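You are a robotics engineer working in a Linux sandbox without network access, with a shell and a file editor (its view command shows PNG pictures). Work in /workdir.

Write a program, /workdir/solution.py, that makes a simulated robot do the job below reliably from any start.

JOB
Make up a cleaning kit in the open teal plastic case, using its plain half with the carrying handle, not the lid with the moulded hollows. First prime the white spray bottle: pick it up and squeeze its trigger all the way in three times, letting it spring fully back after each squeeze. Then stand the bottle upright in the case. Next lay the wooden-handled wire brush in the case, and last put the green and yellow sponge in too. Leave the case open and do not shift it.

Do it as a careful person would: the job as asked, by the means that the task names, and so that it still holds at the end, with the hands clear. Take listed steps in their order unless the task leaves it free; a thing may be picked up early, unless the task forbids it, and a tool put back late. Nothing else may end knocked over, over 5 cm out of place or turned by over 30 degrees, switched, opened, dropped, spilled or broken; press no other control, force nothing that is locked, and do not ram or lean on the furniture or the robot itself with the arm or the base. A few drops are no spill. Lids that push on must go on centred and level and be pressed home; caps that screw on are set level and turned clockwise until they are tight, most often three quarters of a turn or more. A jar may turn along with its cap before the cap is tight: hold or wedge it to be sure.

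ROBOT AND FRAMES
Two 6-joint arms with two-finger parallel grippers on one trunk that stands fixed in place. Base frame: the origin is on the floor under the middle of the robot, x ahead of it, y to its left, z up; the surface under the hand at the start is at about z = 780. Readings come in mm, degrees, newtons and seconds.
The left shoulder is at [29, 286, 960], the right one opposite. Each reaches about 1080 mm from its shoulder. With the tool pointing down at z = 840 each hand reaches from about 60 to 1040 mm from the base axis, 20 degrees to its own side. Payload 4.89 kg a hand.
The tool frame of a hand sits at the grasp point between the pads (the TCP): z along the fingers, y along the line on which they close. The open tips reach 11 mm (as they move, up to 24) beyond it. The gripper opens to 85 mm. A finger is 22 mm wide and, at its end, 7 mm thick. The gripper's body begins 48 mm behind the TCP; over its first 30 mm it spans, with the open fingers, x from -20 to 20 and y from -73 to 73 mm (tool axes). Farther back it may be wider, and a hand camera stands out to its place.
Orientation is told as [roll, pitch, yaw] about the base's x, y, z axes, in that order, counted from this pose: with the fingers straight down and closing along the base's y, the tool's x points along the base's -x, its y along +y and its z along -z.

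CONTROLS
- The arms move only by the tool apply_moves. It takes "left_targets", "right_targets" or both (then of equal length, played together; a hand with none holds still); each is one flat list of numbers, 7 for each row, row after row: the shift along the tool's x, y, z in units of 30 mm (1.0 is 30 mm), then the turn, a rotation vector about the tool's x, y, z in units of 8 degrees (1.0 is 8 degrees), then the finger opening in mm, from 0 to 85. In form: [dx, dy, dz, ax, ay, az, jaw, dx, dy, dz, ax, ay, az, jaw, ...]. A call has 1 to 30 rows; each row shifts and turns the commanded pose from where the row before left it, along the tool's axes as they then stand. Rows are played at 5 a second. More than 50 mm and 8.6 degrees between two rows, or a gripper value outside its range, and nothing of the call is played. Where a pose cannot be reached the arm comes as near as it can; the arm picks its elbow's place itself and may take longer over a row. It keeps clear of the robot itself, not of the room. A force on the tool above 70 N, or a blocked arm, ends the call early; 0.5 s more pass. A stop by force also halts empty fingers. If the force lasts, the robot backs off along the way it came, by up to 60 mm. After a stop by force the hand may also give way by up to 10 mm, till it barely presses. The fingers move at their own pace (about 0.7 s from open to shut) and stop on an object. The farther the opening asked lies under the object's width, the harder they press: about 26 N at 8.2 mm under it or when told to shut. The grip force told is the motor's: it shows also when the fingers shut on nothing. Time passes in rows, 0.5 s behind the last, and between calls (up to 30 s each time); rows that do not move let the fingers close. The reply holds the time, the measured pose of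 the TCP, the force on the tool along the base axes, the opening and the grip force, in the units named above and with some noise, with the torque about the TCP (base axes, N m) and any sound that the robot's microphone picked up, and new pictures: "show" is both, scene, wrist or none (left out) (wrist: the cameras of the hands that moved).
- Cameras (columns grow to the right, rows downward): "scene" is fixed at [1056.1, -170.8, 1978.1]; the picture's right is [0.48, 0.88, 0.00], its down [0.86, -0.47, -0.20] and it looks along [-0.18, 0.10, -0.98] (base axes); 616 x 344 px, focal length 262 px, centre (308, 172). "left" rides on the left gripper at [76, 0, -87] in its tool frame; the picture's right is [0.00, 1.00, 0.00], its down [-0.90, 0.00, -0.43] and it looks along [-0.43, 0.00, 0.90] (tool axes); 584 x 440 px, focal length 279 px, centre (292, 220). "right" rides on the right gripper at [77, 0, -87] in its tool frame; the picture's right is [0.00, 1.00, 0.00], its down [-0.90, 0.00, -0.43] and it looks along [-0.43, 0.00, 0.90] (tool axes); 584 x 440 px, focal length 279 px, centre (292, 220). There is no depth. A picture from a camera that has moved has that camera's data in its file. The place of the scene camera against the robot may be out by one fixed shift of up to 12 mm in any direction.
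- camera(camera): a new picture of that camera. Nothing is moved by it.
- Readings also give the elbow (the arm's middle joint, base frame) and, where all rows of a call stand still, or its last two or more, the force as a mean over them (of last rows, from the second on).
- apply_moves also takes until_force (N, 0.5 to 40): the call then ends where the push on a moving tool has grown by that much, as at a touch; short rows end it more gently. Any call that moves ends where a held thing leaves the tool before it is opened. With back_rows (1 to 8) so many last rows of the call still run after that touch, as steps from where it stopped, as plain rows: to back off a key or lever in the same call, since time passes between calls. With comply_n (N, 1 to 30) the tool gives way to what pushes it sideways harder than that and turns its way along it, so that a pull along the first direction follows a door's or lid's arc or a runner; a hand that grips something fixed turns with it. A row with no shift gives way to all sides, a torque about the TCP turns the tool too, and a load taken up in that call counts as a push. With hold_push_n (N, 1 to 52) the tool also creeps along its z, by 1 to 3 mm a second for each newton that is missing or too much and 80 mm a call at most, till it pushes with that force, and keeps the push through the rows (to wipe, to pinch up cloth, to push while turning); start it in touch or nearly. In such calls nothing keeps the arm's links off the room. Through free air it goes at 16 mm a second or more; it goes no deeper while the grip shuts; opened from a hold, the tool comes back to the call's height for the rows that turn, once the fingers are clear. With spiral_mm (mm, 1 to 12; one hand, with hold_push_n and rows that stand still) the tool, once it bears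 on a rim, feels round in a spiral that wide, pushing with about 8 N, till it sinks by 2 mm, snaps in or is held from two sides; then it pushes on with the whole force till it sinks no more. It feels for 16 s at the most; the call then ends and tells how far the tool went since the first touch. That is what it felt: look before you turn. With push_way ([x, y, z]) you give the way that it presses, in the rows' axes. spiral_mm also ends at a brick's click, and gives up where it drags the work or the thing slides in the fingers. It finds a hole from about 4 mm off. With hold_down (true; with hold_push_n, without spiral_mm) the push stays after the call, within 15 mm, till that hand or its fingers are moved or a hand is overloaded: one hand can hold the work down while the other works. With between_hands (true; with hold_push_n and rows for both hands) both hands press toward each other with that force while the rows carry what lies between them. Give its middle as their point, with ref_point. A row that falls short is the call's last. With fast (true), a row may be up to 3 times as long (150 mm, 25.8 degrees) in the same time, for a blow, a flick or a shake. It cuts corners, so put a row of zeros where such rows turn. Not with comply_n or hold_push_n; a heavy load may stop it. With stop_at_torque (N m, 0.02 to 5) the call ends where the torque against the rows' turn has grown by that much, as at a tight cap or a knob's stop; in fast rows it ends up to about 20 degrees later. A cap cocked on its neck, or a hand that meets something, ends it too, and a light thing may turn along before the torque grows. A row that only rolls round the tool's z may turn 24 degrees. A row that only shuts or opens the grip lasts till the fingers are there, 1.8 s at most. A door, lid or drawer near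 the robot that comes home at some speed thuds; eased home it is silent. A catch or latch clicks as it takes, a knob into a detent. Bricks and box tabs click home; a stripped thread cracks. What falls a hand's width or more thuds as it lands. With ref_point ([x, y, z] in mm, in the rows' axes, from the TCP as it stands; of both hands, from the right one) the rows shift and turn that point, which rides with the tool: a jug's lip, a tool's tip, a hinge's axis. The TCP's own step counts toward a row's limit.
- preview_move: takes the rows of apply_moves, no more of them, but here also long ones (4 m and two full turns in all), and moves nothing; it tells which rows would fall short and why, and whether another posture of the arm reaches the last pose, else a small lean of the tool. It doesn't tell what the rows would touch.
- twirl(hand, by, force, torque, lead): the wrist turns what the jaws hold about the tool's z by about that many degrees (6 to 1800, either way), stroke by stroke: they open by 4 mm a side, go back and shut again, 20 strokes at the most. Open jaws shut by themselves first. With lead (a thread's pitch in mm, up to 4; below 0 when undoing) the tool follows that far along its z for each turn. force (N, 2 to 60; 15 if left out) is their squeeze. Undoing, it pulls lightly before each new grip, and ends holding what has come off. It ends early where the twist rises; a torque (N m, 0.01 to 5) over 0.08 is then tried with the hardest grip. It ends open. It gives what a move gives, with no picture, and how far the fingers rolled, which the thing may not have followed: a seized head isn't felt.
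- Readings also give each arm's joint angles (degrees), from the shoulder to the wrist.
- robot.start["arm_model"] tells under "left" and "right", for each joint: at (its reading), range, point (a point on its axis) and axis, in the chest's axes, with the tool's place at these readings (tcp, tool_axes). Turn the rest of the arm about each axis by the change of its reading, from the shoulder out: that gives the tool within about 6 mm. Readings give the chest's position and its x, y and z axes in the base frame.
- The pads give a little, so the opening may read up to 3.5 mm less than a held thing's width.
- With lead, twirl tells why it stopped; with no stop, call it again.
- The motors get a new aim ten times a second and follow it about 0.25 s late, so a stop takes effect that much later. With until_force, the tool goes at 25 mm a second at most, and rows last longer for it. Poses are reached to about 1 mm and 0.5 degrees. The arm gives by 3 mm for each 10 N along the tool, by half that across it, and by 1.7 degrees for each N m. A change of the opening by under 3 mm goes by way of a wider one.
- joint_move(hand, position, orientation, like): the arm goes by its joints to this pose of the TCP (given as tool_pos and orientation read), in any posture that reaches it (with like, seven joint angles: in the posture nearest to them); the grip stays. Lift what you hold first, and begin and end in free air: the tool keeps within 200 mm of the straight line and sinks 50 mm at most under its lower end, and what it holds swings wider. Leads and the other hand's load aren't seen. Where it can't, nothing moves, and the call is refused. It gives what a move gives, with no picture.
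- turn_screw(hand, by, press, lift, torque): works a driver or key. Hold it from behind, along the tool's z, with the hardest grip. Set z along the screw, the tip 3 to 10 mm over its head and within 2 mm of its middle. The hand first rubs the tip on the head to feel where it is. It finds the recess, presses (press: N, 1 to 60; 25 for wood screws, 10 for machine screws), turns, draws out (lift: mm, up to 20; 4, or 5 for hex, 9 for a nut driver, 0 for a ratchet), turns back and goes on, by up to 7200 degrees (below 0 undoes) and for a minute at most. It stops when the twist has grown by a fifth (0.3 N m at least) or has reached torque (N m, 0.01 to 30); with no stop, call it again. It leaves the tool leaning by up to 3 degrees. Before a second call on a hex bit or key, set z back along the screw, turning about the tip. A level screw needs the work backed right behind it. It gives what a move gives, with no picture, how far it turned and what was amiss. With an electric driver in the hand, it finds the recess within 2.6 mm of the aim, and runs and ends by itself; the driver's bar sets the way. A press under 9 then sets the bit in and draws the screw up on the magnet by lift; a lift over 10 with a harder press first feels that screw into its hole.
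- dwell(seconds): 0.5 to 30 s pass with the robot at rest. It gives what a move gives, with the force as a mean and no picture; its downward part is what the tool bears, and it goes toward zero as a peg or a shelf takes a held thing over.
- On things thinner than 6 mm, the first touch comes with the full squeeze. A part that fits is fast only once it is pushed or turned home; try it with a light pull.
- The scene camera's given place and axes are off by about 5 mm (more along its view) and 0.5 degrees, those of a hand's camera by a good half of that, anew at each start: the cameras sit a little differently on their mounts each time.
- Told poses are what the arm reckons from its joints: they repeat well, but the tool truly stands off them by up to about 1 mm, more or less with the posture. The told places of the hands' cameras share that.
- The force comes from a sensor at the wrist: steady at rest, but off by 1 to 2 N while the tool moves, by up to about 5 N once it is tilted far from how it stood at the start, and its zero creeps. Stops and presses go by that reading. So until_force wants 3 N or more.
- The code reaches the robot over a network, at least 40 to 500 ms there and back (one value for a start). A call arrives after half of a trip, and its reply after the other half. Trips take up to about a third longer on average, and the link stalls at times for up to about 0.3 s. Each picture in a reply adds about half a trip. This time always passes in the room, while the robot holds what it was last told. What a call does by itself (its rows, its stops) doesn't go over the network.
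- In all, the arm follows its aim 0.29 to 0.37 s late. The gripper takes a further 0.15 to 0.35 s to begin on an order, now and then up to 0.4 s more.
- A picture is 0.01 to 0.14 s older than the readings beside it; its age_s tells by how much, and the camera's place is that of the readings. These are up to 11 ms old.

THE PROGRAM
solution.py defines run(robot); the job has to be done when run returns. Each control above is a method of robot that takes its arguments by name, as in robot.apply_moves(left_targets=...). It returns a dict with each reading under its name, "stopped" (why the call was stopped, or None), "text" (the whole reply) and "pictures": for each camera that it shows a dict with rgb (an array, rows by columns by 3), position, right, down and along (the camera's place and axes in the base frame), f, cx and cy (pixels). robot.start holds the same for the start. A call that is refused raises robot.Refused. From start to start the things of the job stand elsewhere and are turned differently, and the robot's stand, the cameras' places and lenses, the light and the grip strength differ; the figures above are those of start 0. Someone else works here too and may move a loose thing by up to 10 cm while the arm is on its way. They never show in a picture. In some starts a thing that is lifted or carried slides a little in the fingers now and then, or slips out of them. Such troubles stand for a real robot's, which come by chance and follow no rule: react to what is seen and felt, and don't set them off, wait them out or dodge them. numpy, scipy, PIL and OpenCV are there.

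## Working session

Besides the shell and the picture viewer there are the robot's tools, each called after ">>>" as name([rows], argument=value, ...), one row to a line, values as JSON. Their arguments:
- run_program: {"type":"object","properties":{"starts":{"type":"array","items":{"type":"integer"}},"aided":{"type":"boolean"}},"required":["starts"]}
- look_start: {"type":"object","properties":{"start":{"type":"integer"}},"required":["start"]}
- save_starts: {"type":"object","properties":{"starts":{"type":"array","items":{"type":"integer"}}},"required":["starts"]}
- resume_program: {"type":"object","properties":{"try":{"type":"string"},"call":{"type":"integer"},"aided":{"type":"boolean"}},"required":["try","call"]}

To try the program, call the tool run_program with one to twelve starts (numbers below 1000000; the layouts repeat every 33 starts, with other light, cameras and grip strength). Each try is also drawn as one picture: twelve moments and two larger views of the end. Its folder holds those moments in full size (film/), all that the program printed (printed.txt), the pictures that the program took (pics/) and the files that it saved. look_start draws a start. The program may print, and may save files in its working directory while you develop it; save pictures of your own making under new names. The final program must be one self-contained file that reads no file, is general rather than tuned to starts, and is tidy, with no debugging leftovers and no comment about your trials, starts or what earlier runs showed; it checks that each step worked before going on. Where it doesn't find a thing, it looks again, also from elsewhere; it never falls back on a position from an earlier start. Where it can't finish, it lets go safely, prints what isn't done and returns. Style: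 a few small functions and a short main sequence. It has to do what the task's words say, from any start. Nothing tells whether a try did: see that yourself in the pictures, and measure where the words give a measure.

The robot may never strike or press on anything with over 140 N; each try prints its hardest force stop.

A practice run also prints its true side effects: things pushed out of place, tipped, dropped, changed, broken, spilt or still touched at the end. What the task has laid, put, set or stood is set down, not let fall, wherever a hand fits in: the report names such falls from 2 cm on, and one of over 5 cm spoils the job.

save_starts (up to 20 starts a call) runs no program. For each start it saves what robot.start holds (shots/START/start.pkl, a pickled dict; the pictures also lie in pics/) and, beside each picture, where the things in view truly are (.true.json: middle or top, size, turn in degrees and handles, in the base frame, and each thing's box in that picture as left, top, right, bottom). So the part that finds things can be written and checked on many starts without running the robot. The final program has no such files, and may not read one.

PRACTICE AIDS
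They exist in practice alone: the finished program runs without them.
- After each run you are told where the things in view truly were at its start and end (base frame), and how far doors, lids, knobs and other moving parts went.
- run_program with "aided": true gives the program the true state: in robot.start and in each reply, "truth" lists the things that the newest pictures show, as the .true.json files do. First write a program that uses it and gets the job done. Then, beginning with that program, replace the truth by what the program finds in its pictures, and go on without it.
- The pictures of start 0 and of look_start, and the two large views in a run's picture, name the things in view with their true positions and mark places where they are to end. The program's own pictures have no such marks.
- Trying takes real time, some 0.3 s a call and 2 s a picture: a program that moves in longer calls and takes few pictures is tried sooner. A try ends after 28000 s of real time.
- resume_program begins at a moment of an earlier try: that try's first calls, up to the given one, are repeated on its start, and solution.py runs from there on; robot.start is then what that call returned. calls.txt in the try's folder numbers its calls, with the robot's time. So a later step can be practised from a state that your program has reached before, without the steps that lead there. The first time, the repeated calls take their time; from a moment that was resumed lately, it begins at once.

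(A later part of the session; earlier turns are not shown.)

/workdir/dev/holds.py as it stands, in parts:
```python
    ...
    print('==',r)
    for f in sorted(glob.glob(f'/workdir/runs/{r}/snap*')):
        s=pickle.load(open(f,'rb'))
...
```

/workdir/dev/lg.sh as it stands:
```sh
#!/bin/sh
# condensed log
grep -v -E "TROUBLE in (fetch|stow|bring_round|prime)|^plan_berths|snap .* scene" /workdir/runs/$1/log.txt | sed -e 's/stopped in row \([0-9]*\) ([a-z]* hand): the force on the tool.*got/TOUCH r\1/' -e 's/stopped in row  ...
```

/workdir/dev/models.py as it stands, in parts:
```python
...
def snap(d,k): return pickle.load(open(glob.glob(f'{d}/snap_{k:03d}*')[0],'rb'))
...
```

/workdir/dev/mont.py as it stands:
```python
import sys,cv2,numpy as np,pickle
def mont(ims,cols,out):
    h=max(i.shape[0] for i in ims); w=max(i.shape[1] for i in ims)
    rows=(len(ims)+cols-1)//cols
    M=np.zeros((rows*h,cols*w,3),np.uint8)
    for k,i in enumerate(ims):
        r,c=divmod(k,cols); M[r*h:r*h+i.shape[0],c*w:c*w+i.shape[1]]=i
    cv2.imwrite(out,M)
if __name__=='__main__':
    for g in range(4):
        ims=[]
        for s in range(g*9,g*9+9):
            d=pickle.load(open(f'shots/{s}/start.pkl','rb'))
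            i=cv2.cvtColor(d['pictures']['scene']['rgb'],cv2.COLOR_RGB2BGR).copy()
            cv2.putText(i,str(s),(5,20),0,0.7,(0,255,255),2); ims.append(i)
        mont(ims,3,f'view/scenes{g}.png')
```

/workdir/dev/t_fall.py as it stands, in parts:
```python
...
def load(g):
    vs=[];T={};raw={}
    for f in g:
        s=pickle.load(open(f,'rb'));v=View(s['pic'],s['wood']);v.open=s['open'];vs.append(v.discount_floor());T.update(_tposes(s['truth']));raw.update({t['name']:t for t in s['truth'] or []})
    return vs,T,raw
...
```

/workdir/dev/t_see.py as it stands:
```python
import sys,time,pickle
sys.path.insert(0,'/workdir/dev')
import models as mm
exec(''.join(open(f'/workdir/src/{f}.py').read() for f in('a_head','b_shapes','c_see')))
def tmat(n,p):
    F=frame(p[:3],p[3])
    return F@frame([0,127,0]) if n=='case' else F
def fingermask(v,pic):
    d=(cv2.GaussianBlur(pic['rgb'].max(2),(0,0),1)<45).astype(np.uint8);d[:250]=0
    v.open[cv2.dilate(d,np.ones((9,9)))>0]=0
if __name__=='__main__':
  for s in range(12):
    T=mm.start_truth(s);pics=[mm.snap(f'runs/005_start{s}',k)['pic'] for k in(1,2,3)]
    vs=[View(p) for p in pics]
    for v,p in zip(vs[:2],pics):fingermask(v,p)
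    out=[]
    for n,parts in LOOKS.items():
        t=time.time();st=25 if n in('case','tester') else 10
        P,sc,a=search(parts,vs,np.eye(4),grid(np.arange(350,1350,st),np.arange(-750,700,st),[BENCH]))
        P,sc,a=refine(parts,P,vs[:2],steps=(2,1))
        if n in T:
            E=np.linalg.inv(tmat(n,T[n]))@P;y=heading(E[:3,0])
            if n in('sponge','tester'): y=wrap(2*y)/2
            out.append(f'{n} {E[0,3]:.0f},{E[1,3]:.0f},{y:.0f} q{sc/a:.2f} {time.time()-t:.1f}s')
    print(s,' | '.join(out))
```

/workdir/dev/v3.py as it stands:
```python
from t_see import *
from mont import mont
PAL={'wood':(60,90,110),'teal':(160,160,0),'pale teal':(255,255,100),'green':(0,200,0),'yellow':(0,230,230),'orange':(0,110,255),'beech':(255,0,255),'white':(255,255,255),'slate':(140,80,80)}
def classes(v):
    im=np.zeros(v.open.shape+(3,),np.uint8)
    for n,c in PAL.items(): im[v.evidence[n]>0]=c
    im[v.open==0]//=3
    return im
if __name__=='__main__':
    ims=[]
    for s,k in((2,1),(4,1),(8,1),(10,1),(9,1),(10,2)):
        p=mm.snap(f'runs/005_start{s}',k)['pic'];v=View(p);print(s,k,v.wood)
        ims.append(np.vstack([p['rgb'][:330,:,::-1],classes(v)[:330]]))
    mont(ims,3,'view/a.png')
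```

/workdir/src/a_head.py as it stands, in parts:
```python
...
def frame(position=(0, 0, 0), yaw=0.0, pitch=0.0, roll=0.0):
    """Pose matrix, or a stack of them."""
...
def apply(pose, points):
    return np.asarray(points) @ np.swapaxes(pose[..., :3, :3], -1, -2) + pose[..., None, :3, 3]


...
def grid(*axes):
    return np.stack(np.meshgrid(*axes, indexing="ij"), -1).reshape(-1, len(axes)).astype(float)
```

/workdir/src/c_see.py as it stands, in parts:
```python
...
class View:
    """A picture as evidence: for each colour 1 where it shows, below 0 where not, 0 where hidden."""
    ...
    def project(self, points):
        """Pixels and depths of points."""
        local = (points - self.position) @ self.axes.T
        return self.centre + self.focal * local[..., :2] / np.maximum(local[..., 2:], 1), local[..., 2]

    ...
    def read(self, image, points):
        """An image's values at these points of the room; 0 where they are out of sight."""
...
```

```bash
cd /workdir; dev/lg.sh 023_start152 | grep -v -E "fit (case|tester|bottle|sponge)|^ #[0-9]* t[0-9.]* l n[0-9]* \[4[23]" | head -150
```

```text
survey
 #1 t231.6 l n7 [559,220,1299,-5,12] F[0.9,1.2,-0.8] w85.1/85.1 g0.1 
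 #2 t233.9 r n7 [620,-260,1301,5,12] F[0.6,-0.7,-0.8] w85.1/85.1 g0.1 
 #3 snap 1 left
 #4 snap 2 right
 #6 t240.0 r n11 [838,-330,1170,6,12] F[0.1,-0.4,-0.8] w85.1/85.1 g0.0 
 #7 snap 4 right
 fit brush q0.42 a4210 at [727 308 752.] 57 moved [ 12.6 -7 -27.7] 0.9 ERR [ -4.2 0.6 -25.8] yaw -179.0 pitch -4.3 tt 178
 fit brush q0.28 a4471 at [713 303 780.] 56 moved [-12 8.1 0 ] -1.3 ERR [ 6.5 -7.3 2 ] yaw 179.7 pitch -0.0 tt 178
 fit brush q0.42 a4210 at [727 308 752.] 57 moved [0 0 0.] -0.0 ERR [ -4.2 0.6 -25.8] yaw -179.0 pitch -4.3 tt 178
fetch brush
 margin 8.8 cpu 2.3
bring_round brush
take_hold left brush 0
 #8 t254.7 r n17 [430,-480,1200,0,0] F[0.3,0.0,-0.2] w85.1/85.1 g0.0 
 #9 t259.8 l n18 [734,322,876,57,24] F[1.3,0.5,0.3] w54.4/85.1 g0.2 
 #10 snap 5 left
 fit brush q0.34 a11545 at [726 300 752.] 58 moved [-7.8 -4 -0 ] 0.9 ERR [ 3.5 4.7 -26.3] yaw -178.1 pitch -4.3 tt 178
 #11 t261.7 l n2 [733,314,876,58,24] F[1.7,0.9,-0.3] w54.4/85.1 g0.1 
 #12 t266.2 l n14g [734,313,803,58,24] F[1.6,0.1,0.7] w54.4/85.1 g0.0 TOUCH r12
 #13 t267.6 l n4g [734,313,803,58,24] F[1.5,0.2,0.6] w54.4/85.1 g0.4 TOUCH r3
TROUBLE in take_hold the fingers met something on the way down to the brush
let_go
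 #14 t269.1 l n1 [734,313,802,58,24] F[1.8,0.7,-0.2] w74.3/85.1 g0.0 
 #15 t271.6 l n8 [734,313,892,58,25] F[1.6,0.4,-0.4] w74.3/85.1 g0.1 
survey
 #16 t276.7 l n21 [693,169,1270,-25,25] F[1.3,1.1,-1.6] w74.3/85.1 g0.0 
 #17 t278.4 l n1 [693,169,1270,-25,25] F[1.1,1.0,-1.4] w85.1/85.1 g0.0 
 #18 t281.8 r n12 [700,-380,1270,25,20] F[0.9,-0.9,-1.1] w85.1/85.1 g0.1 
 #19 snap 6 left
 #20 snap 7 right
 #22 t287.5 r n8 [839,-329,1170,7,12] F[0.7,-0.9,-0.7] w85.1/85.1 g0.0 
 #23 snap 9 right
 fit brush~2 q0.45 a2244 at [723 332 757.] -124 moved [-15.7 -7.9 -22.9] -0.0 
 fit brush~2 q0.30 a2426 at [721 313 780.] -125 moved [17.5 8.9 0 ] -1.3 
 fit brush~2 q0.45 a2244 at [723 332 757.] -124 moved [-0 0 0.] -0.0 
fetch brush
 margin 8.8 cpu 1.9
bring_round brush
take_hold left brush 0
 #24 t299.7 r n17 [430,-480,1199,0,0] F[0.5,0.3,0.1] w85.1/85.1 g0.1 
 #25 t305.4 l n24 [713,319,881,-124,21] F[-1.7,-1.0,-0.4] w54.4/85.1 g0.0 
 #26 snap 10 left
 fit brush~2 q0.84 a10191 at [715 288 758.] -126 moved [41 18 0.] -1.7 
TROUBLE in take_hold the brush is not where it was expected
let_go
 #27 t307.7 l n1 [713,318,880,-124,21] F[-1.8,-1.4,-0.4] w74.3/85.1 g0.2 
 #28 t310.1 l n8 [713,318,971,-124,21] F[-1.8,-1.3,-0.7] w74.3/85.1 g0.1 
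survey
 #29 t317.1 l n30 [462,328,1258,10,6] F[0.5,0.1,-0.3] w74.3/85.1 g0.0 
 #30 t318.8 l n4 [450,330,1271,15,5] F[0.7,0.7,-0.6] w74.3/85.1 g0.1 
 #31 t320.1 l n1 [450,330,1271,15,5] F[0.3,0.7,-0.4] w85.1/85.1 g0.1 
 #32 t323.9 r n14 [521,-150,1300,30,5] F[-0.1,-0.2,-0.2] w85.1/85.1 g0.0 
 #33 snap 11 left
 #34 snap 12 right
 #36 t330.5 r n15 [837,-329,1171,7,12] F[0.7,-0.4,-0.4] w85.1/85.1 g0.1 
 #37 snap 14 right
 fit brush q0.42 a3352 at [712 307 775.] -124 moved [-2.1 -0 -4.5] -0.4 ERR [ 4 -10.2 -2.5] yaw -0.3 pitch 0.4 tt 178
 fit brush q0.39 a3404 at [709 303 780.] -123 moved [ 5 -1 0.] 0.9 ERR [ 8.8 -11.2 2 ] yaw 0.6 pitch -0.0 tt 178
 #38 t337.8 r n11 [620,-259,1300,5,12] F[0.4,-0.8,-0.9] w85.1/85.1 g0.1 
 #39 t340.1 l n7 [560,220,1299,-5,12] F[0.6,1.0,-0.9] w85.1/85.1 g0.1 
 #40 snap 15 left
 #41 snap 16 right
 fit brush q0.40 a7310 at [727 312 755.] 57 moved [ 13.4 -7.7 -25.4] 1.7 ERR [ -7.2 -1.4 -23.5] yaw -179.4 pitch -6.0 tt 178
 fit brush q0.31 a7638 at [713 303 780.] 56 moved [-15.6 6.9 0 ] -0.9 ERR [ 6.3 -8.1 2 ] yaw 179.7 pitch -0.0 tt 178
 fit brush q0.31 a7638 at [713 303 780.] 56 moved [0 0 0.] 0.0 ERR [ 6.3 -8.1 2 ] yaw 179.7 pitch -0.0 tt 178
fetch brush
 margin 8.8 cpu 1.7
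bring_round brush
take_hold left brush 0
 #43 t355.7 r n13 [429,-479,1199,0,0] F[0.8,-0.2,0.1] w85.1/85.1 g0.0 
 #44 t360.1 l n17 [725,318,904,56,20] F[0.8,0.7,0.3] w54.4/85.1 g0.1 
 #45 snap 18 left
 fit brush q0.37 a11417 at [711 282 780.] 55 moved [-18.5 -10.9 0 ] -0.4 ERR [24.8 2.7 2 ] yaw 179.3 pitch -0.0 tt 178
 #46 t362.2 l n3 [721,296,903,56,20] F[0.8,0.9,-0.5] w54.4/85.1 g0.1 
 #47 t367.1 l n14g [722,297,813,55,20] F[1.0,0.5,-0.1] w54.4/85.1 g0.0 
 #48 t368.8 l n1 [722,297,813,55,20] F[0.8,0.5,0.2] w29.2/85.1 g22.7 
 #49 t370.5 l n4 [722,296,863,55,20] F[0.7,0.7,-1.4] w29.2/85.1 g23.0 
 #50 t372.6 l n6 [689,216,863,60,20] F[1.2,0.6,-1.8] w29.2/85.1 g22.4 
set_down left
 #51 t373.9 l n2 [689,216,863,60,20] F[0.9,0.5,-1.3] w29.2/85.1 g22.6 
 #52 t377.5 l n11g [689,216,813,60,21] F[1.0,0.3,0.1] w29.2/85.1 g23.3 TOUCH r10
 #53 t379.0 l n1 [689,216,813,60,21] F[0.8,1.0,0.1] w44.5/85.1 g0.0 
 #54 t381.1 l n6 [689,216,902,60,20] F[0.7,0.5,-0.1] w44.5/85.1 g0.1 
 TRUTH wire brush [723 304 798.] -> [693 222 798.] yaw -120.0 tilt 178
 #55 snap 19 left
 fit brush q0.22 a11568 at [712 248 780.] 60 moved [57.3 -3.3 0 ] -0.0 ERR [-31.8 3 2 ] yaw 180.0 pitch -0.0 tt 178
TROUBLE in set_down the brush is not where it was expected
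let_go
 #56 t383.1 l n1 [689,216,903,60,20] F[0.5,0.6,-0.1] w64.4/85.1 g0.1 
 #57 t385.6 l n8 [689,216,993,60,20] F[0.7,0.3,-0.1] w64.4/85.1 g0.1 
survey
 #58 t390.7 l n21 [690,170,1271,-25,25] F[0.3,1.6,-1.7] w64.4/85.1 g0.0 
 #59 t392.4 l n1 [691,170,1271,-25,25] F[0.5,1.2,-1.5] w85.1/85.1 g0.1 
 #60 t395.7 r n12 [700,-381,1270,25,20] F[0.4,-0.2,-1.1] w85.1/85.1 g0.0 
 #61 snap 20 left
 #62 snap 21 right
 #64 t400.7 r n8 [839,-328,1170,6,12] F[0.4,-0.8,-0.7] w85.1/85.1 g0.1 
 #65 snap 23 right
 fit brush~2 q0.51 a2470 at [694 254 751.] -119 moved [-16.5 -6.9 -29.4] -0.0 
 fit brush~2 q0.31 a2637 at [692 238 780.] -118 moved [15.3 6 0 ] 0.9 
 fit brush~2 q0.51 a2470 at [694 254 751.] -119 moved [ 0 -0 0.] -0.0 
fetch brush
 margin 8.8 cpu 2.0
take_hold right brush 0
 #67 t417.6 r n27 [717,302,876,61,19] F[0.2,0.0,-0.4] w85.1/54.4 g0.1 
 #68 snap 24 right
 fit brush~2 q0.96 a7341 at [695 223 751.] -123 moved [26.9 15.2 0 ] -4.3 
TROUBLE in take_hold the brush is not where it was expected
let_go
 #69 t419.6 r n1 [718,302,875,61,20] F[0.1,0.4,-0.1] w85.1/74.3 g0.0 
 #70 t422.1 r n8 [704,275,960,61,20] F[0.3,0.4,-0.8] w85.1/74.3 g0.0 
survey
 #71 t427.5 r n22 [521,-150,1301,30,5] F[0.7,0.1,-0.7] w85.1/74.3 g0.1 
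 #72 t429.0 r n1 [521,-150,1301,30,5] F[0.9,0.0,-0.1] w85.1/85.1 g0.1 
 #73 t431.3 l n7 [450,330,1270,15,5] F[0.2,0.9,-0.5] w85.1/85.1 g0.0 
 #74 snap 25 left
 #75 snap 26 right
 #77 t437.8 r n15 [838,-329,1171,7,12] F[0.8,-0.5,-0.8] w85.1/85.1 g0.0 
 #78 snap 28 right
 fit brush q0.49 a3689 at [688 230 767.] 61 moved [ 6 -3.7 -13.2] 2.6 ERR [ -2.1 -8.8 -11.4] yaw -178.7 pitch -6.9 tt 178
 fit brush q0.40 a3690 at [682 230 780.] 59 moved [-2.7 5.1 0 ] -2.6 ERR [ -1.7 -13.9 2 ] yaw 178.7 pitch -0.0 tt 178
 #79 t446.0 r n11 [620,-259,1300,5,12] F[0.7,-0.9,-1.0] w85.1/85.1 g0.0 
 #80 t448.4 l n7 [561,221,1300,-5,12] F[0.1,1.1,-1.3] w85.1/85.1 g0.0 
 #81 snap 29 left
 #82 snap 30 right
 fit brush q0.40 a8361 at [691 231 764.] 61 moved [ 0.8 -5.9 -15.8] 2.2 ERR [ -4.6 -5.9 -13.9] yaw -179.1 pitch -5.6 tt 178
 fit brush q0.33 a8428 at [686 229 780.] 58 moved [-3.9 4.3 0 ] -2.6 ERR [ -2.6 -10.1 2 ] yaw 178.3 pitch -0.0 tt 178
 fit brush q0.33 a8428 at [686 229 780.] 58 moved [ 0 -0 0.] 0.0 ERR [ -2.6 -10.1 2 ] yaw 178.3 pitch -0.0 tt 178
fetch brush
 margin 8.8 cpu 2.6
take_hold right brush 0
 #85 t472.6 r n25 [698,246,905,58,10] F[0.4,-0.1,0.1] w85.1/54.4 g0.1 
 #86 snap 32 right
 fit brush q0.34 a11860 at [702 233 780.] 59 moved [ 11.6 -12.1 0 ] 0.9 ERR [-13.8 2.4 2 ] yaw 179.1 pitch -0.0 tt 178
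 #87 t474.4 r n2 [710,248,902,59,11] F[0.2,0.6,0.2] w85.1/54.4 g0.1 
 #88 t479.4 r n14g [712,250,813,59,10] F[0.2,-0.2,0.1] w85.1/54.4 g0.0 
 #89 t481.0 r n1 [712,250,813,59,10] F[0.7,0.1,0.1] w85.1/19.6 g22.8 
 #90 t482.7 r n4 [713,250,863,59,10] F[0.3,0.2,-1.8] w85.1/19.6 g22.9 
stow brush
 margin 7.8 cpu 2.2
 #91 t493.4 r n30 [552,-299,914,12,10] F[0.7,0.4,-1.9] w85.1/19.6 g22.6 
 #92 t497.9 r n22 [888,-348,911,-29,10] F[1.4,0.0,-1.1] w85.1/6.8 g0.1 LEFT r19
 #93 dwell w85.1/6.8 
let_go
 #94 t501.2 r n1 [888,-348,911,-29,10] F[0.7,-0.5,-0.1] w85.1/26.8 g0.1 
 #95 t503.6 r n8 [887,-348,1002,-29,10] F[0.6,-0.8,-1.0] w85.1/26.8 g0.1 
survey
 #96 t507.4 r n14 [700,-381,1270,25,20] F[0.1,-0.3,-1.5] w85.1/26.8 g0.0 
 #97 t509.3 r n1 [700,-381,1270,25,20] F[0.7,-0.8,-1.2] w85.1/85.1 g0.0 
```

View /workdir/runs/023_start152/film.png

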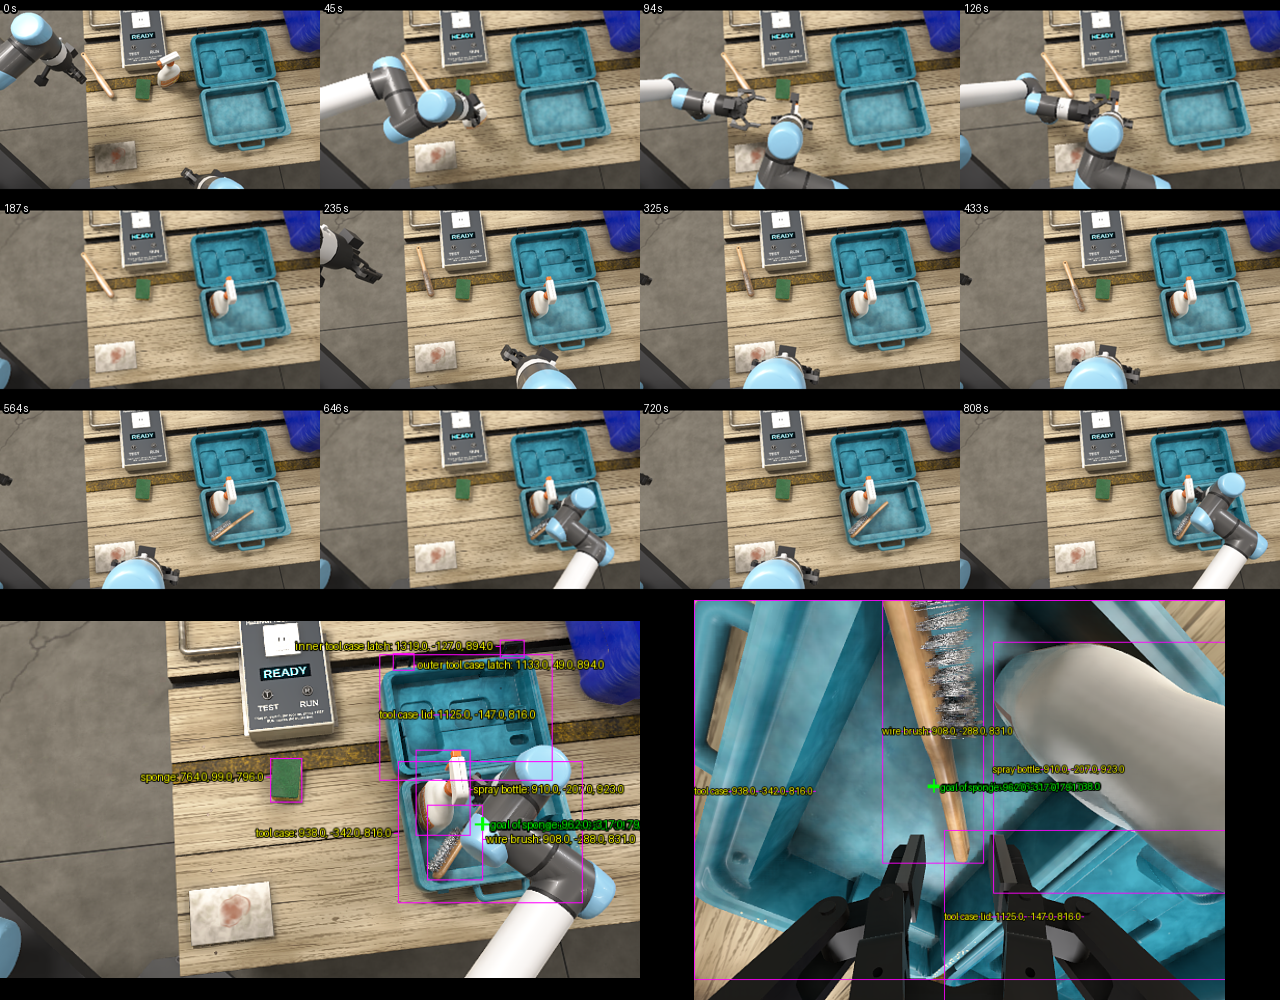

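```bash
cd /workdir; dev/lg.sh 023_start152 | grep -v -E "fit (case|tester|bottle|sponge)|^ #[0-9]* t[0-9.]* l n[0-9]* \[4[23]|snap" | sed -n '125,260p' | grep -E "fit|TRUTH|TROUBLE|g[12][0-9]|n[0-9]*g|take_hold"; cat dev/sv.py; python3 dev/sv.py 023_start152:1 023_start152:5 023_start152:10 023_start152:24
```

```text
 TRUTH wire brush [693 222 798.] -> [ 876 -318 834.] yaw 161.0 tilt 91
 fit brush~1 q0.63 a7690 at [ 875 -313 814.] 162 moved [ 8.5 -7.6 -35.6] 4.5 
 fit brush~1 q0.21 a7480 at [ 886 -312 788.] 159 moved [-10.9 -4 0 ] -3.0 
 fit brush~1 q0.63 a7690 at [ 875 -313 814.] 162 moved [0 0 0.] -0.0 
take_hold right brush 0
 fit brush~1 q0.82 a10178 at [ 872 -315 815.] 161 moved [1.8 2.6 0 ] -0.4 
 #108 t543.9 r n14g [930,-335,830,-19,2] F[0.4,-0.1,0.9] w85.1/54.0 g0.0 
 #109 t545.6 r n1 [930,-335,830,-19,2] F[0.1,0.0,0.8] w85.1/13.7 g16.9 
TROUBLE in take_hold the fingers did not close properly on the brush
 fit brush~1 q0.65 a5363 at [ 877 -305 817.] 164 moved [11.9 0.8 1.8] 3.5 
 fit brush~1 q0.45 a5218 at [ 891 -304 788.] 160 moved [-12.5 -5.2 0 ] -3.4 
 fit brush~1 q0.65 a5363 at [ 877 -305 817.] 164 moved [0 0 0.] 0.0 
take_hold right brush 0
 fit brush~1 q0.82 a10228 at [ 875 -305 817.] 164 moved [2 1 0.] 0.0 
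 #125 t593.4 r n14g [934,-323,830,-17,-1] F[-0.2,0.2,0.6] w85.1/54.4 g0.0 
 #126 t595.3 r n1 [933,-323,831,-17,-1] F[0.4,0.2,2.0] w85.1/13.7 g14.1 
TROUBLE in take_hold the fingers did not close properly on the brush
 fit brush~1 q0.64 a6670 at [ 886 -296 815.] 166 moved [ 7.9 -6.7 -34.8] 3.5 
 fit brush~1 q0.33 a6560 at [ 895 -293 788.] 162 moved [-8.5 -4.5 0 ] -3.9 
 fit brush~1 q0.64 a6670 at [ 886 -296 815.] 166 moved [0 0 0.] -0.0 
bring_round brush
take_hold right brush 0
 fit brush~1 q0.84 a10039 at [ 882 -297 816.] 166 moved [3.9 1.9 0 ] -0.0 
 #141 t646.2 r n14g [940,-312,832,-14,3] F[0.2,0.2,0.4] w85.1/54.4 g0.0 
 #142 t647.9 r n1 [941,-312,833,-14,3] F[0.1,-0.4,0.8] w85.1/14.0 g17.2 
TROUBLE in take_hold the fingers did not close properly on the brush
 fit brush~1 q0.56 a7454 at [ 890 -286 814.] 168 moved [ 6.4 -6.9 -35.8] 3.6 
 fit brush~1 q0.21 a7249 at [ 903 -282 788.] 165 moved [-12.5 -6.4 0 ] -3.9 
 fit brush~1 q0.56 a7454 at [ 890 -286 814.] 168 moved [ 0 -0 0.] 0.0 
bring_round brush
take_hold right brush 0
 fit brush~1 q0.79 a10011 at [ 886 -288 815.] 168 moved [2.9 2.9 0 ] -0.4 
 #157 t699.5 r n14g [946,-301,830,-12,2] F[0.1,0.3,0.4] w85.1/54.0 g0.1 
 #158 t701.2 r n1 [946,-302,830,-12,2] F[-0.9,-2.3,0.7] w85.1/14.0 g15.1 
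TROUBLE in take_hold the fingers did not close properly on the brush
 fit brush~1 q0.70 a5231 at [ 893 -278 817.] 172 moved [11.2 0.7 2.1] 3.1 
 fit brush~1 q0.41 a5349 at [ 906 -276 788.] 167 moved [-12.5 -3.5 0 ] -4.7 
 fit brush~1 q0.70 a5231 at [ 893 -278 817.] 172 moved [ 0 -0 0.] 0.0 
bring_round brush
 fit brush~1 q0.65 a6433 at [ 893 -277 813.] 172 moved [ 8.6 -4 -36.8] 0.9 
 fit brush~1 q0.34 a6436 at [ 905 -276 788.] 167 moved [-12.3 -2.5 0 ] -4.7 
 fit brush~1 q0.65 a6433 at [ 893 -277 813.] 172 moved [0 0 0.] 0.0 
bring_round brush
 fit brush~1 q0.56 a7453 at [ 892 -278 814.] 171 moved [ 9.2 -7.6 -36.2] 4.0 
 fit brush~1 q0.23 a7232 at [ 903 -274 788.] 167 moved [-10.5 -5.6 0 ] -4.3 
 fit brush~1 q0.56 a7453 at [ 892 -278 814.] 171 moved [ 0 -0 0.] 0.0 
bring_round brush
take_hold right brush 0
 fit brush~1 q0.79 a10249 at [ 891 -282 814.] 171 moved [0.8 3.4 0 ] -0.0 
 #188 t801.8 r n14g [950,-291,829,-9,2] F[-0.3,-0.2,0.1] w85.1/54.0 g0.1 
 #189 t803.7 r n1 [951,-291,831,-8,2] F[-0.9,-2.8,1.4] w85.1/13.7 g17.0 
TROUBLE in take_hold the fingers did not close properly on the brush
import sys,glob,pickle,cv2,numpy as np
sys.path.insert(0,'/workdir/dev')
from v3 import *
ims=[]
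for a in sys.argv[1:]:
    r,k=a.split(':');c=k.endswith('c');k=int(k.rstrip('c'))
    s=mm.snap(f'/workdir/runs/{r}',k);v=View(s['pic'],s['wood']);v.open=s['open']
    for im in [s['pic']['rgb'][...,::-1].copy()]+([classes(v)] if c else []):
        if s['cam']!='scene':im=im[::-1,::-1].copy()
        cv2.putText(im,a,(5,20),0,.6,(0,255,255),2);ims.append(im)
mont(ims,3 if len(ims) in(3,5,6,9) else 4 if len(ims)>6 else 2,'/workdir/view/a.png')
```

View /workdir/view/a.png

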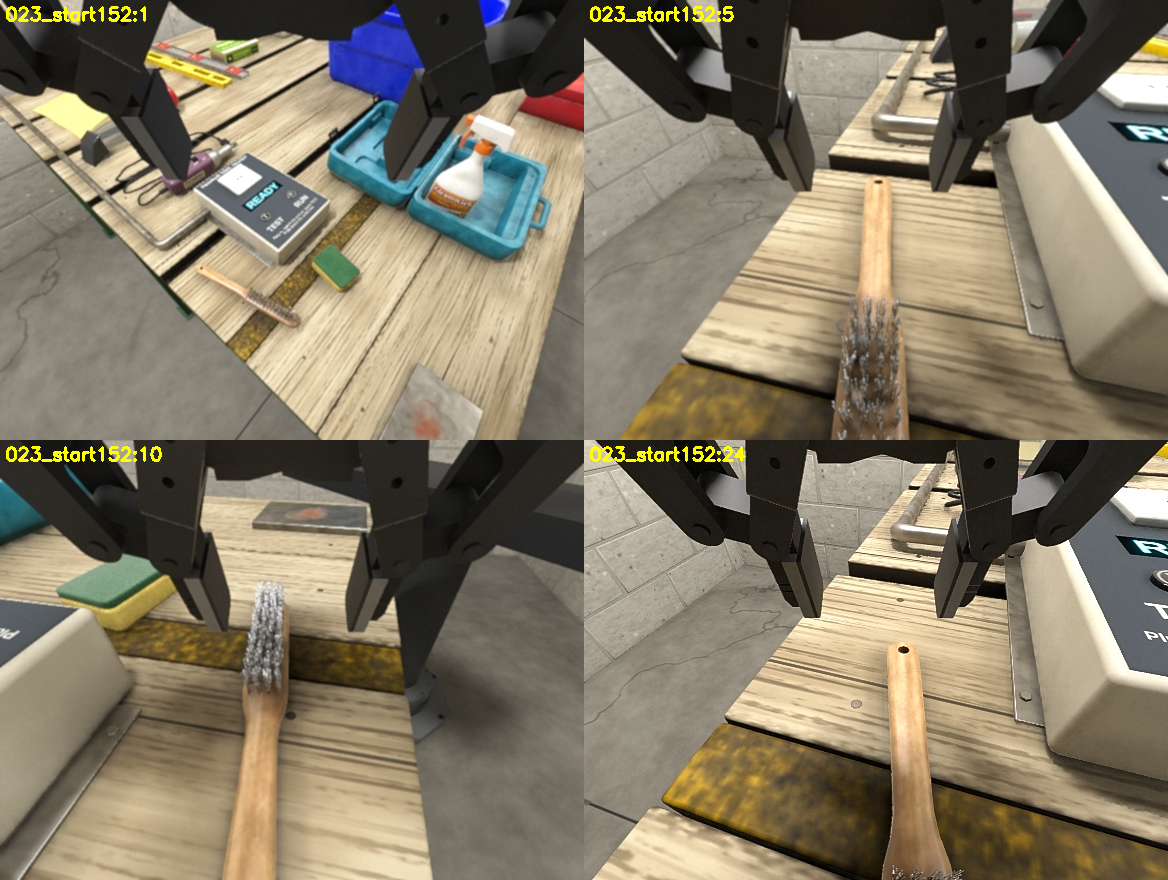

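```bash
cd /workdir; cat dev/v3.py | head -40; cat dev/t_fall.py; cat > dev/t_bri.py <<'E'
import sys,glob,pickle,cv2,numpy as np
sys.path.insert(0,'/workdir/dev')
from v3 import *
ims=[]
for a in sys.argv[1:]:
    r,k=a.split(':');s=mm.snap(f'/workdir/runs/{r}',int(k));v=View(s['pic'],s['wood']);v.open=s['open']
    t=[t for t in s['truth'] if t['name']=='wire brush'][0];print(a,t)
    px,d=v.project(np.array(t['centre'],float));h=int(170*v.focal/d)
    M=np.float32([[200/h,0,200-px[0]*200/h],[0,200/h,200-px[1]*200/h]])
    for im in (s['pic']['rgb'][...,::-1].copy(),classes(v),np.dstack([np.uint8(127+127*v.evidence['bristles']),0*v.open,np.uint8(127+127*v.evidence['beech'])])):
        ims.append(cv2.warpAffine(im,M,(400,400),flags=cv2.INTER_NEAREST))
mont(ims,3,'/workdir/view/a.png')
E
python3 dev/t_bri.py 023_start152:1 023_start152:3 023_start152:6
```

```text
from t_see import *
from mont import mont
PAL={'wood':(60,90,110),'teal':(160,160,0),'pale teal':(255,255,100),'green':(0,200,0),'yellow':(0,230,230),'orange':(0,110,255),'beech':(255,0,255),'white':(255,255,255),'slate':(140,80,80)}
def classes(v):
    im=np.zeros(v.open.shape+(3,),np.uint8)
    for n,c in PAL.items(): im[v.evidence[n]>0]=c
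    im[v.open==0]//=3
    return im
if __name__=='__main__':
    ims=[]
    for s,k in((2,1),(4,1),(8,1),(10,1),(9,1),(10,2)):
        p=mm.snap(f'runs/005_start{s}',k)['pic'];v=View(p);print(s,k,v.wood)
        ims.append(np.vstack([p['rgb'][:330,:,::-1],classes(v)[:330]]))
    mont(ims,3,'view/a.png')
import sys,glob,pickle,time,types
exec(''.join(open(f'/workdir/src/{f}.py').read() for f in('a_head','b_shapes','c_see','d_plan','e_cell','f_steps')))
src=open('/workdir/dev/wrap.py').read();exec(src[src.index('def _unit'):src.index('_S = {')])
def groups(run):
    fs=sorted(glob.glob(f'/workdir/runs/{run}/snap*'))
    return [fs[k-2:k+2] for k,f in enumerate(fs) if 'scene' in f and k+1<len(fs) and 'right' in fs[k+1]]
def load(g):
    vs=[];T={};raw={}
    for f in g:
        s=pickle.load(open(f,'rb'));v=View(s['pic'],s['wood']);v.open=s['open'];vs.append(v.discount_floor());T.update(_tposes(s['truth']));raw.update({t['name']:t for t in s['truth'] or []})
    return vs,T,raw
if __name__=='__main__':
  for a in sys.argv[1:]:
    run,ks=a.split(':')
    for k in ks.split(','):
        g=groups(run)[int(k)];vs,T,raw=load(g);out=[]
        for n,tn,h in(('bottle','spray bottle',135),('brush','wire brush',20),('sponge','sponge',16)):
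            if n not in T:continue
            c=types.SimpleNamespace(overview=vs,things={'case':T['case'][0],n:frame((*T[n][0][:2,3]+[60,-50],BENCH))})
            t=time.time();f=search_fallen(c,n,grid(np.arange(350,1250,10),np.arange(-700,700,10),[BENCH]))
            kind=[i for i,p in enumerate([LOOKS[n],*TOPPLED[n]]) if p is f.parts][0]
            P=np.vstack([p[1] for p in f.parts]);m=apply(f.pose,[(P.min(0)+P.max(0))/2])[0]
            out.append(f"{n[:2]}~{kind} tt{raw[tn].get('tilt')} e{(m-raw[tn]['centre']).round().astype(int).tolist()} p{-np.degrees(np.arcsin(f.pose[2,0])):.0f} q{f.evidence/f.area:.2f} {time.time()-t:.0f}s")
        print(run,k,' | '.join(out),flush=True)
023_start152:1 {'name': 'wire brush', 'centre': [723.0, 304.0, 798.0], 'size': [266.0, 30.0, 40.0], 'yaw': -124.0, 'tilt': 178, 'foot_top_z': [775.0, 821.0], 'handles': [[766.0, 367.0, 786.0]]}
023_start152:3 {'name': 'wire brush', 'centre': [723.0, 304.0, 798.0], 'size': [266.0, 30.0, 40.0], 'yaw': -124.0, 'tilt': 178, 'foot_top_z': [775.0, 821.0], 'handles': [[766.0, 367.0, 786.0]]}
023_start152:6 {'name': 'wire brush', 'centre': [723.0, 304.0, 798.0], 'size': [266.0, 30.0, 40.0], 'yaw': -124.0, 'tilt': 178, 'foot_top_z': [775.0, 821.0], 'handles': [[766.0, 367.0, 786.0]]}
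```

View /workdir/view/a.png

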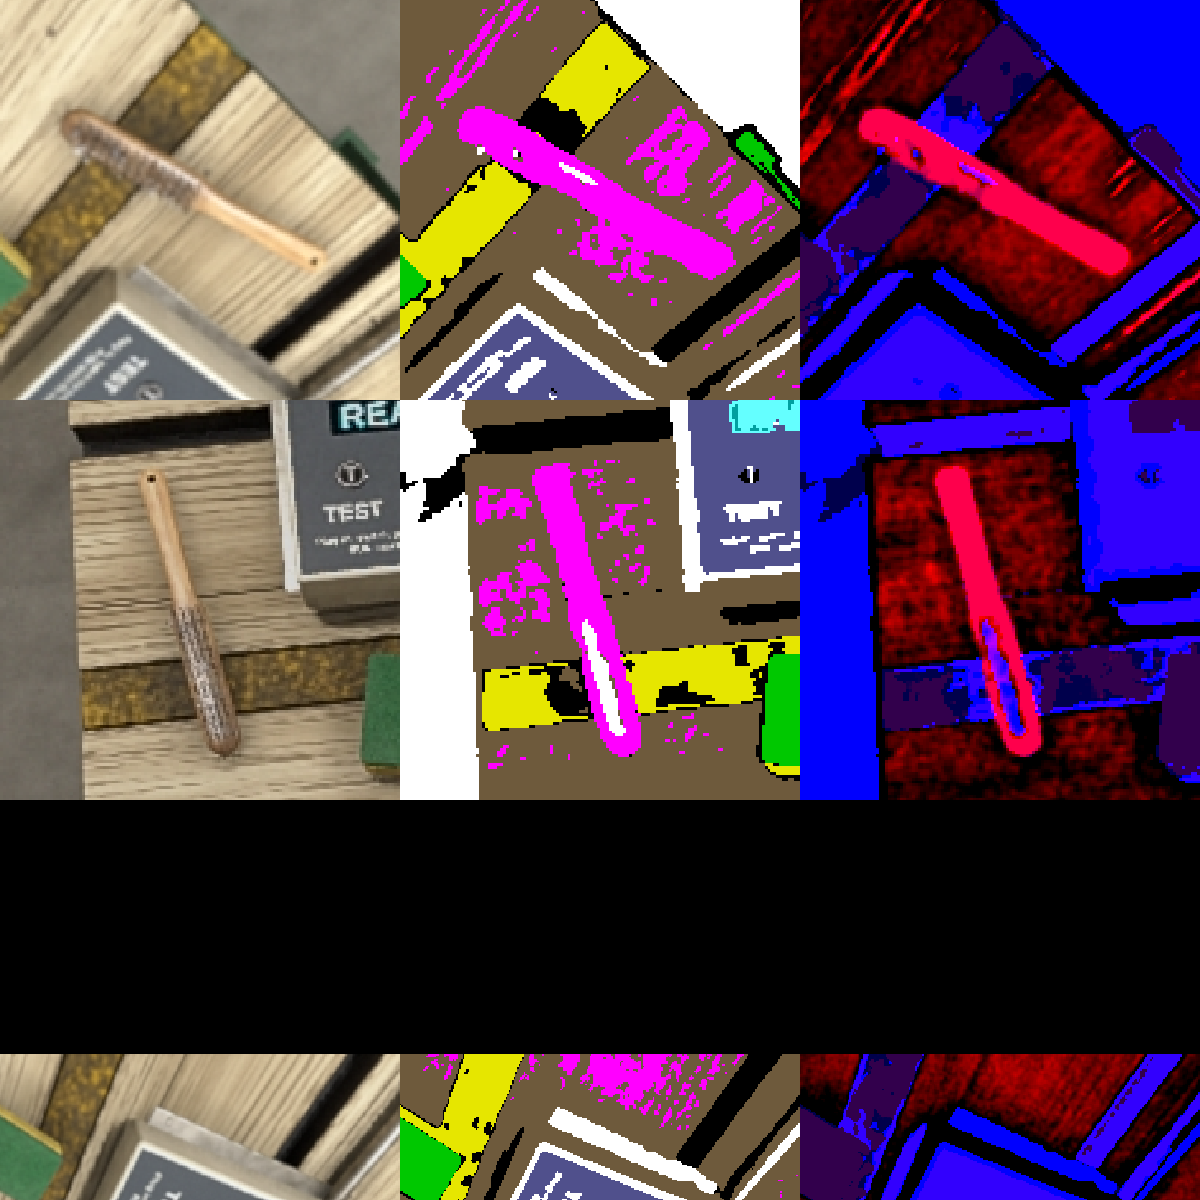

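```bash
cd /workdir; cat > dev/t_tone.py <<'E'
from t_fall import *
def tone(s):
    rgb = cv2.GaussianBlur(s['pic']['rgb'].astype(np.float32), (0, 0), .8) + 3
    t = np.dstack([np.log(rgb[..., :2] / rgb[..., 1:]), rgb.max(2)]);w=s['wood']
    return (t-[*w[:2],0])/[1,1,w[2]]
def stats(f):
    s=pickle.load(open(f,'rb'));T=[t for t in s['truth'] or [] if t['name']=='wire brush']
    if not T or any(l[0]=='brush' for l in s['loads'].values()):return
    t=T[0];v=View(s['pic'],s['wood']);v.open=s['open'];up=t.get('tilt',0)>150
    if 20<t.get('tilt',0)<=150:return
    P=frame(t['centre'],t['yaw']);z=-1 if up else 1
    out=[]
    for pts in (grid(range(20,120,3),[-5,0,5],[12 if up else 16]),grid(range(-120,-20,3),[-4,0,4],[-6 if up else 17])):
        a=v.read(tone(s),apply(P,pts));a=a[a[:,2]>0]
        if len(a)<30:return
        out.append(' '.join(str(np.percentile(a[:,k],[15,50,85]).round(2)) for k in range(3)))
    print(f[-34:-4].replace('/snap_',' '),'UP' if up else '  ',*out,sep=' | ')
for a in sys.argv[1:]:
    r,n=a.split(':')
    for f in sorted(glob.glob(f'/workdir/runs/{r}/snap*'))[:int(n)]:stats(f)
E
cd dev; python3 t_tone.py 023_start152:24 $(ls -d ../runs/020_* | xargs -n1 basename | sed 's/$/:3/') | sed 's/  */ /g;s/0\././g'
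```

```text
uns/023_start152 001_left | UP | [.04 .06 .08] [-.05 -.02 .02] [.62 .67 .72] | [.01 .06 .09] [-. .07 .11] [1.2 1.22 1.24]
ns/023_start152 002_right | UP | [-.04 -.02 -. ] [-.14 -.12 -.1 ] [.5 .56 .61] | [.07 .08 .1 ] [.08 .09 .11] [1.19 1.22 1.24]
ns/023_start152 003_scene | UP | [.04 .08 .12] [-.03 .05 .15] [.65 .76 .83] | [.02 .06 .1 ] [.02 .07 .11] [.88 .93 1.04]
uns/023_start152 005_left | UP | [.03 .08 .15] [-.07 .01 .14] [.39 .49 .62] | [.05 .07 .1 ] [.07 .09 .11] [1.3 1.33 1.33]
ns/023_start152 007_right | UP | [-.08 -.07 -.06] [-.18 -.17 -.15] [.59 .67 .74] | [.04 .07 .08] [.07 .09 .11] [1.25 1.26 1.27]
ns/023_start152 008_scene | UP | [.04 .08 .13] [-.03 .04 .13] [.68 .79 .87] | [.02 .05 .09] [.02 .06 .1 ] [.87 .95 1.06]
uns/023_start152 010_left | UP | [-.09 -.07 -.04] [-.18 -.16 -.13] [.45 .68 .93] | [.11 .15 .16] [.13 .16 .19] [1. 1.06 1.1 ]
uns/023_start152 011_left | UP | [-.01 .02 .05] [-.1 -.05 -.02] [.59 .67 .77] | [.05 .07 .09] [.03 .07 .11] [1.18 1.2 1.23]
ns/023_start152 013_scene | UP | [.05 .08 .13] [-.03 .05 .15] [.65 .76 .83] | [.02 .06 .1 ] [.02 .07 .11] [.86 .93 1.04]
uns/023_start152 015_left | UP | [.05 .07 .09] [-.03 -. .02] [.63 .69 .73] | [.02 .06 .09] [. .06 .11] [1.2 1.23 1.26]
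ns/023_start152 016_right | UP | [-.05 -.03 -.01] [-.15 -.13 -.1 ] [.5 .56 .63] | [.04 .07 .09] [.08 .09 .11] [1.19 1.21 1.22]
ns/023_start152 017_scene | UP | [.05 .08 .12] [-.03 .05 .16] [.64 .76 .83] | [.02 .06 .1 ] [.02 .07 .11] [.87 .93 1.04]
uns/023_start152 018_left | UP | [. .09 .15] [-.11 .03 .14] [.45 .61 .8 ] | [.03 .06 .1 ] [.05 .08 .11] [1.3 1.32 1.33]
uns/023_start152 019_left | UP | [-. .04 .14] [-.13 -.05 .08] [.48 .72 .9 ] | [.06 .08 .1 ] [.04 .07 .1 ] [1.3 1.32 1.34]
ns/023_start152 021_right | UP | [-.06 -.04 -.02] [-.17 -.15 -.12] [.51 .62 .71] | [.03 .05 .08] [.07 .08 .1 ] [1.22 1.24 1.25]
ns/023_start152 022_scene | UP | [.04 .07 .1 ] [-.02 .02 .05] [.74 .8 .89] | [.02 .07 .11] [.03 .09 .12] [.8 .9 1.05]
uns/020_start129 001_left | | [-.02 .07 .11] [-.08 -.01 .07] [1.06 1.21 1.36] | [.01 .05 .1 ] [-.05 -.01 .08] [1.19 1.26 1.32]
ns/020_start129 002_right | | [-.01 .07 .1 ] [-.09 -. .07] [1.23 1.31 1.36] | [.04 .06 .09] [-.04 -. .05] [1.25 1.31 1.36]
ns/020_start129 003_scene | | [-.11 .03 .09] [-.14 -.04 .04] [1.14 1.24 1.3 ] | [-.01 .06 .08] [-.04 .02 .06] [1.13 1.21 1.28]
uns/020_start135 001_left | | [.12 .13 .14] [.1 .12 .13] [.96 1.06 1.14] | [.09 .1 .12] [.07 .09 .12] [.97 1.02 1.12]
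ns/020_start135 002_right | | [-.04 . .07] [-.14 -.09 . ] [1.15 1.29 1.36] | [-.87 .05 .08] [-.34 -.01 .04] [.79 1.04 1.13]
ns/020_start135 003_scene | | [.11 .13 .15] [.09 .12 .17] [.76 1. 1.18] | [-.08 .14 .15] [-.17 .15 .16] [.66 .92 1.26]
uns/020_start136 001_left | | [-.11 -.01 .08] [-.21 -.07 .03] [1.11 1.21 1.27] | [-.02 . .05] [-.05 -.02 .04] [1.18 1.22 1.27]
ns/020_start136 003_scene | | [-.01 .01 .06] [-.03 .01 .06] [.87 .95 .99] | [-.03 -.01 .02] [-.09 -.04 .01] [.56 .6 .74]
uns/020_start140 001_left | | [.07 .12 .14] [.01 .09 .14] [1. 1.1 1.19] | [.07 .1 .13] [.04 .09 .12] [1.11 1.18 1.25]
ns/020_start140 002_right | | [.04 .08 .09] [-.04 .04 .07] [1.14 1.19 1.24] | [-.05 .05 .07] [-.12 .01 .05] [1.14 1.21 1.29]
ns/020_start140 003_scene | | [.06 .08 .09] [. .02 .03] [.99 1.11 1.2 ] | [.04 .05 .06] [-.02 .01 .03] [1.12 1.22 1.27]
uns/020_start141 001_left | | [-.01 .05 .09] [-.1 -.06 .02] [1.12 1.28 1.43] | [-.02 .02 .08] [-.1 -.05 .02] [1.23 1.36 1.45]
ns/020_start141 003_scene | | [.03 .05 .07] [-.04 -.03 .02] [.94 1.18 1.32] | [-.01 .05 .1 ] [-.05 .02 .12] [.68 .92 1.19]
uns/020_start142 001_left | | [.04 .08 .11] [-.08 -. .06] [1.15 1.28 1.34] | [.1 .11 .12] [.06 .08 .1 ] [1.21 1.24 1.29]
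ns/020_start142 002_right | | [.09 .09 .1 ] [.02 .02 .04] [1.28 1.32 1.34] | [.08 .08 .1 ] [-.01 .01 .05] [1.25 1.32 1.37]
ns/020_start142 003_scene | | [.04 .1 .14] [.04 .1 .16] [1.05 1.14 1.19] | [.05 .08 .11] [.06 .1 .12] [1.04 1.09 1.16]
uns/020_start143 001_left | | [.08 .11 .12] [.02 .06 .08] [1.03 1.14 1.25] | [-.01 .03 .07] [-.1 -.05 .02] [1.21 1.25 1.38]
ns/020_start143 003_scene | | [.12 .14 .15] [.12 .15 .18] [1.05 1.15 1.26] | [.09 .12 .14] [.07 .12 .15] [1.2 1.25 1.32]
uns/020_start144 001_left | | [-.03 . .08] [-.13 -.05 .05] [1.11 1.15 1.16] | [-.03 -.02 .01] [-.05 -.02 .05] [1.14 1.15 1.16]
ns/020_start144 003_scene | | [.05 .1 .14] [.06 .1 .28] [.64 1. 1.19] | [. .03 .06] [. .04 .08] [.95 1.04 1.17]
```

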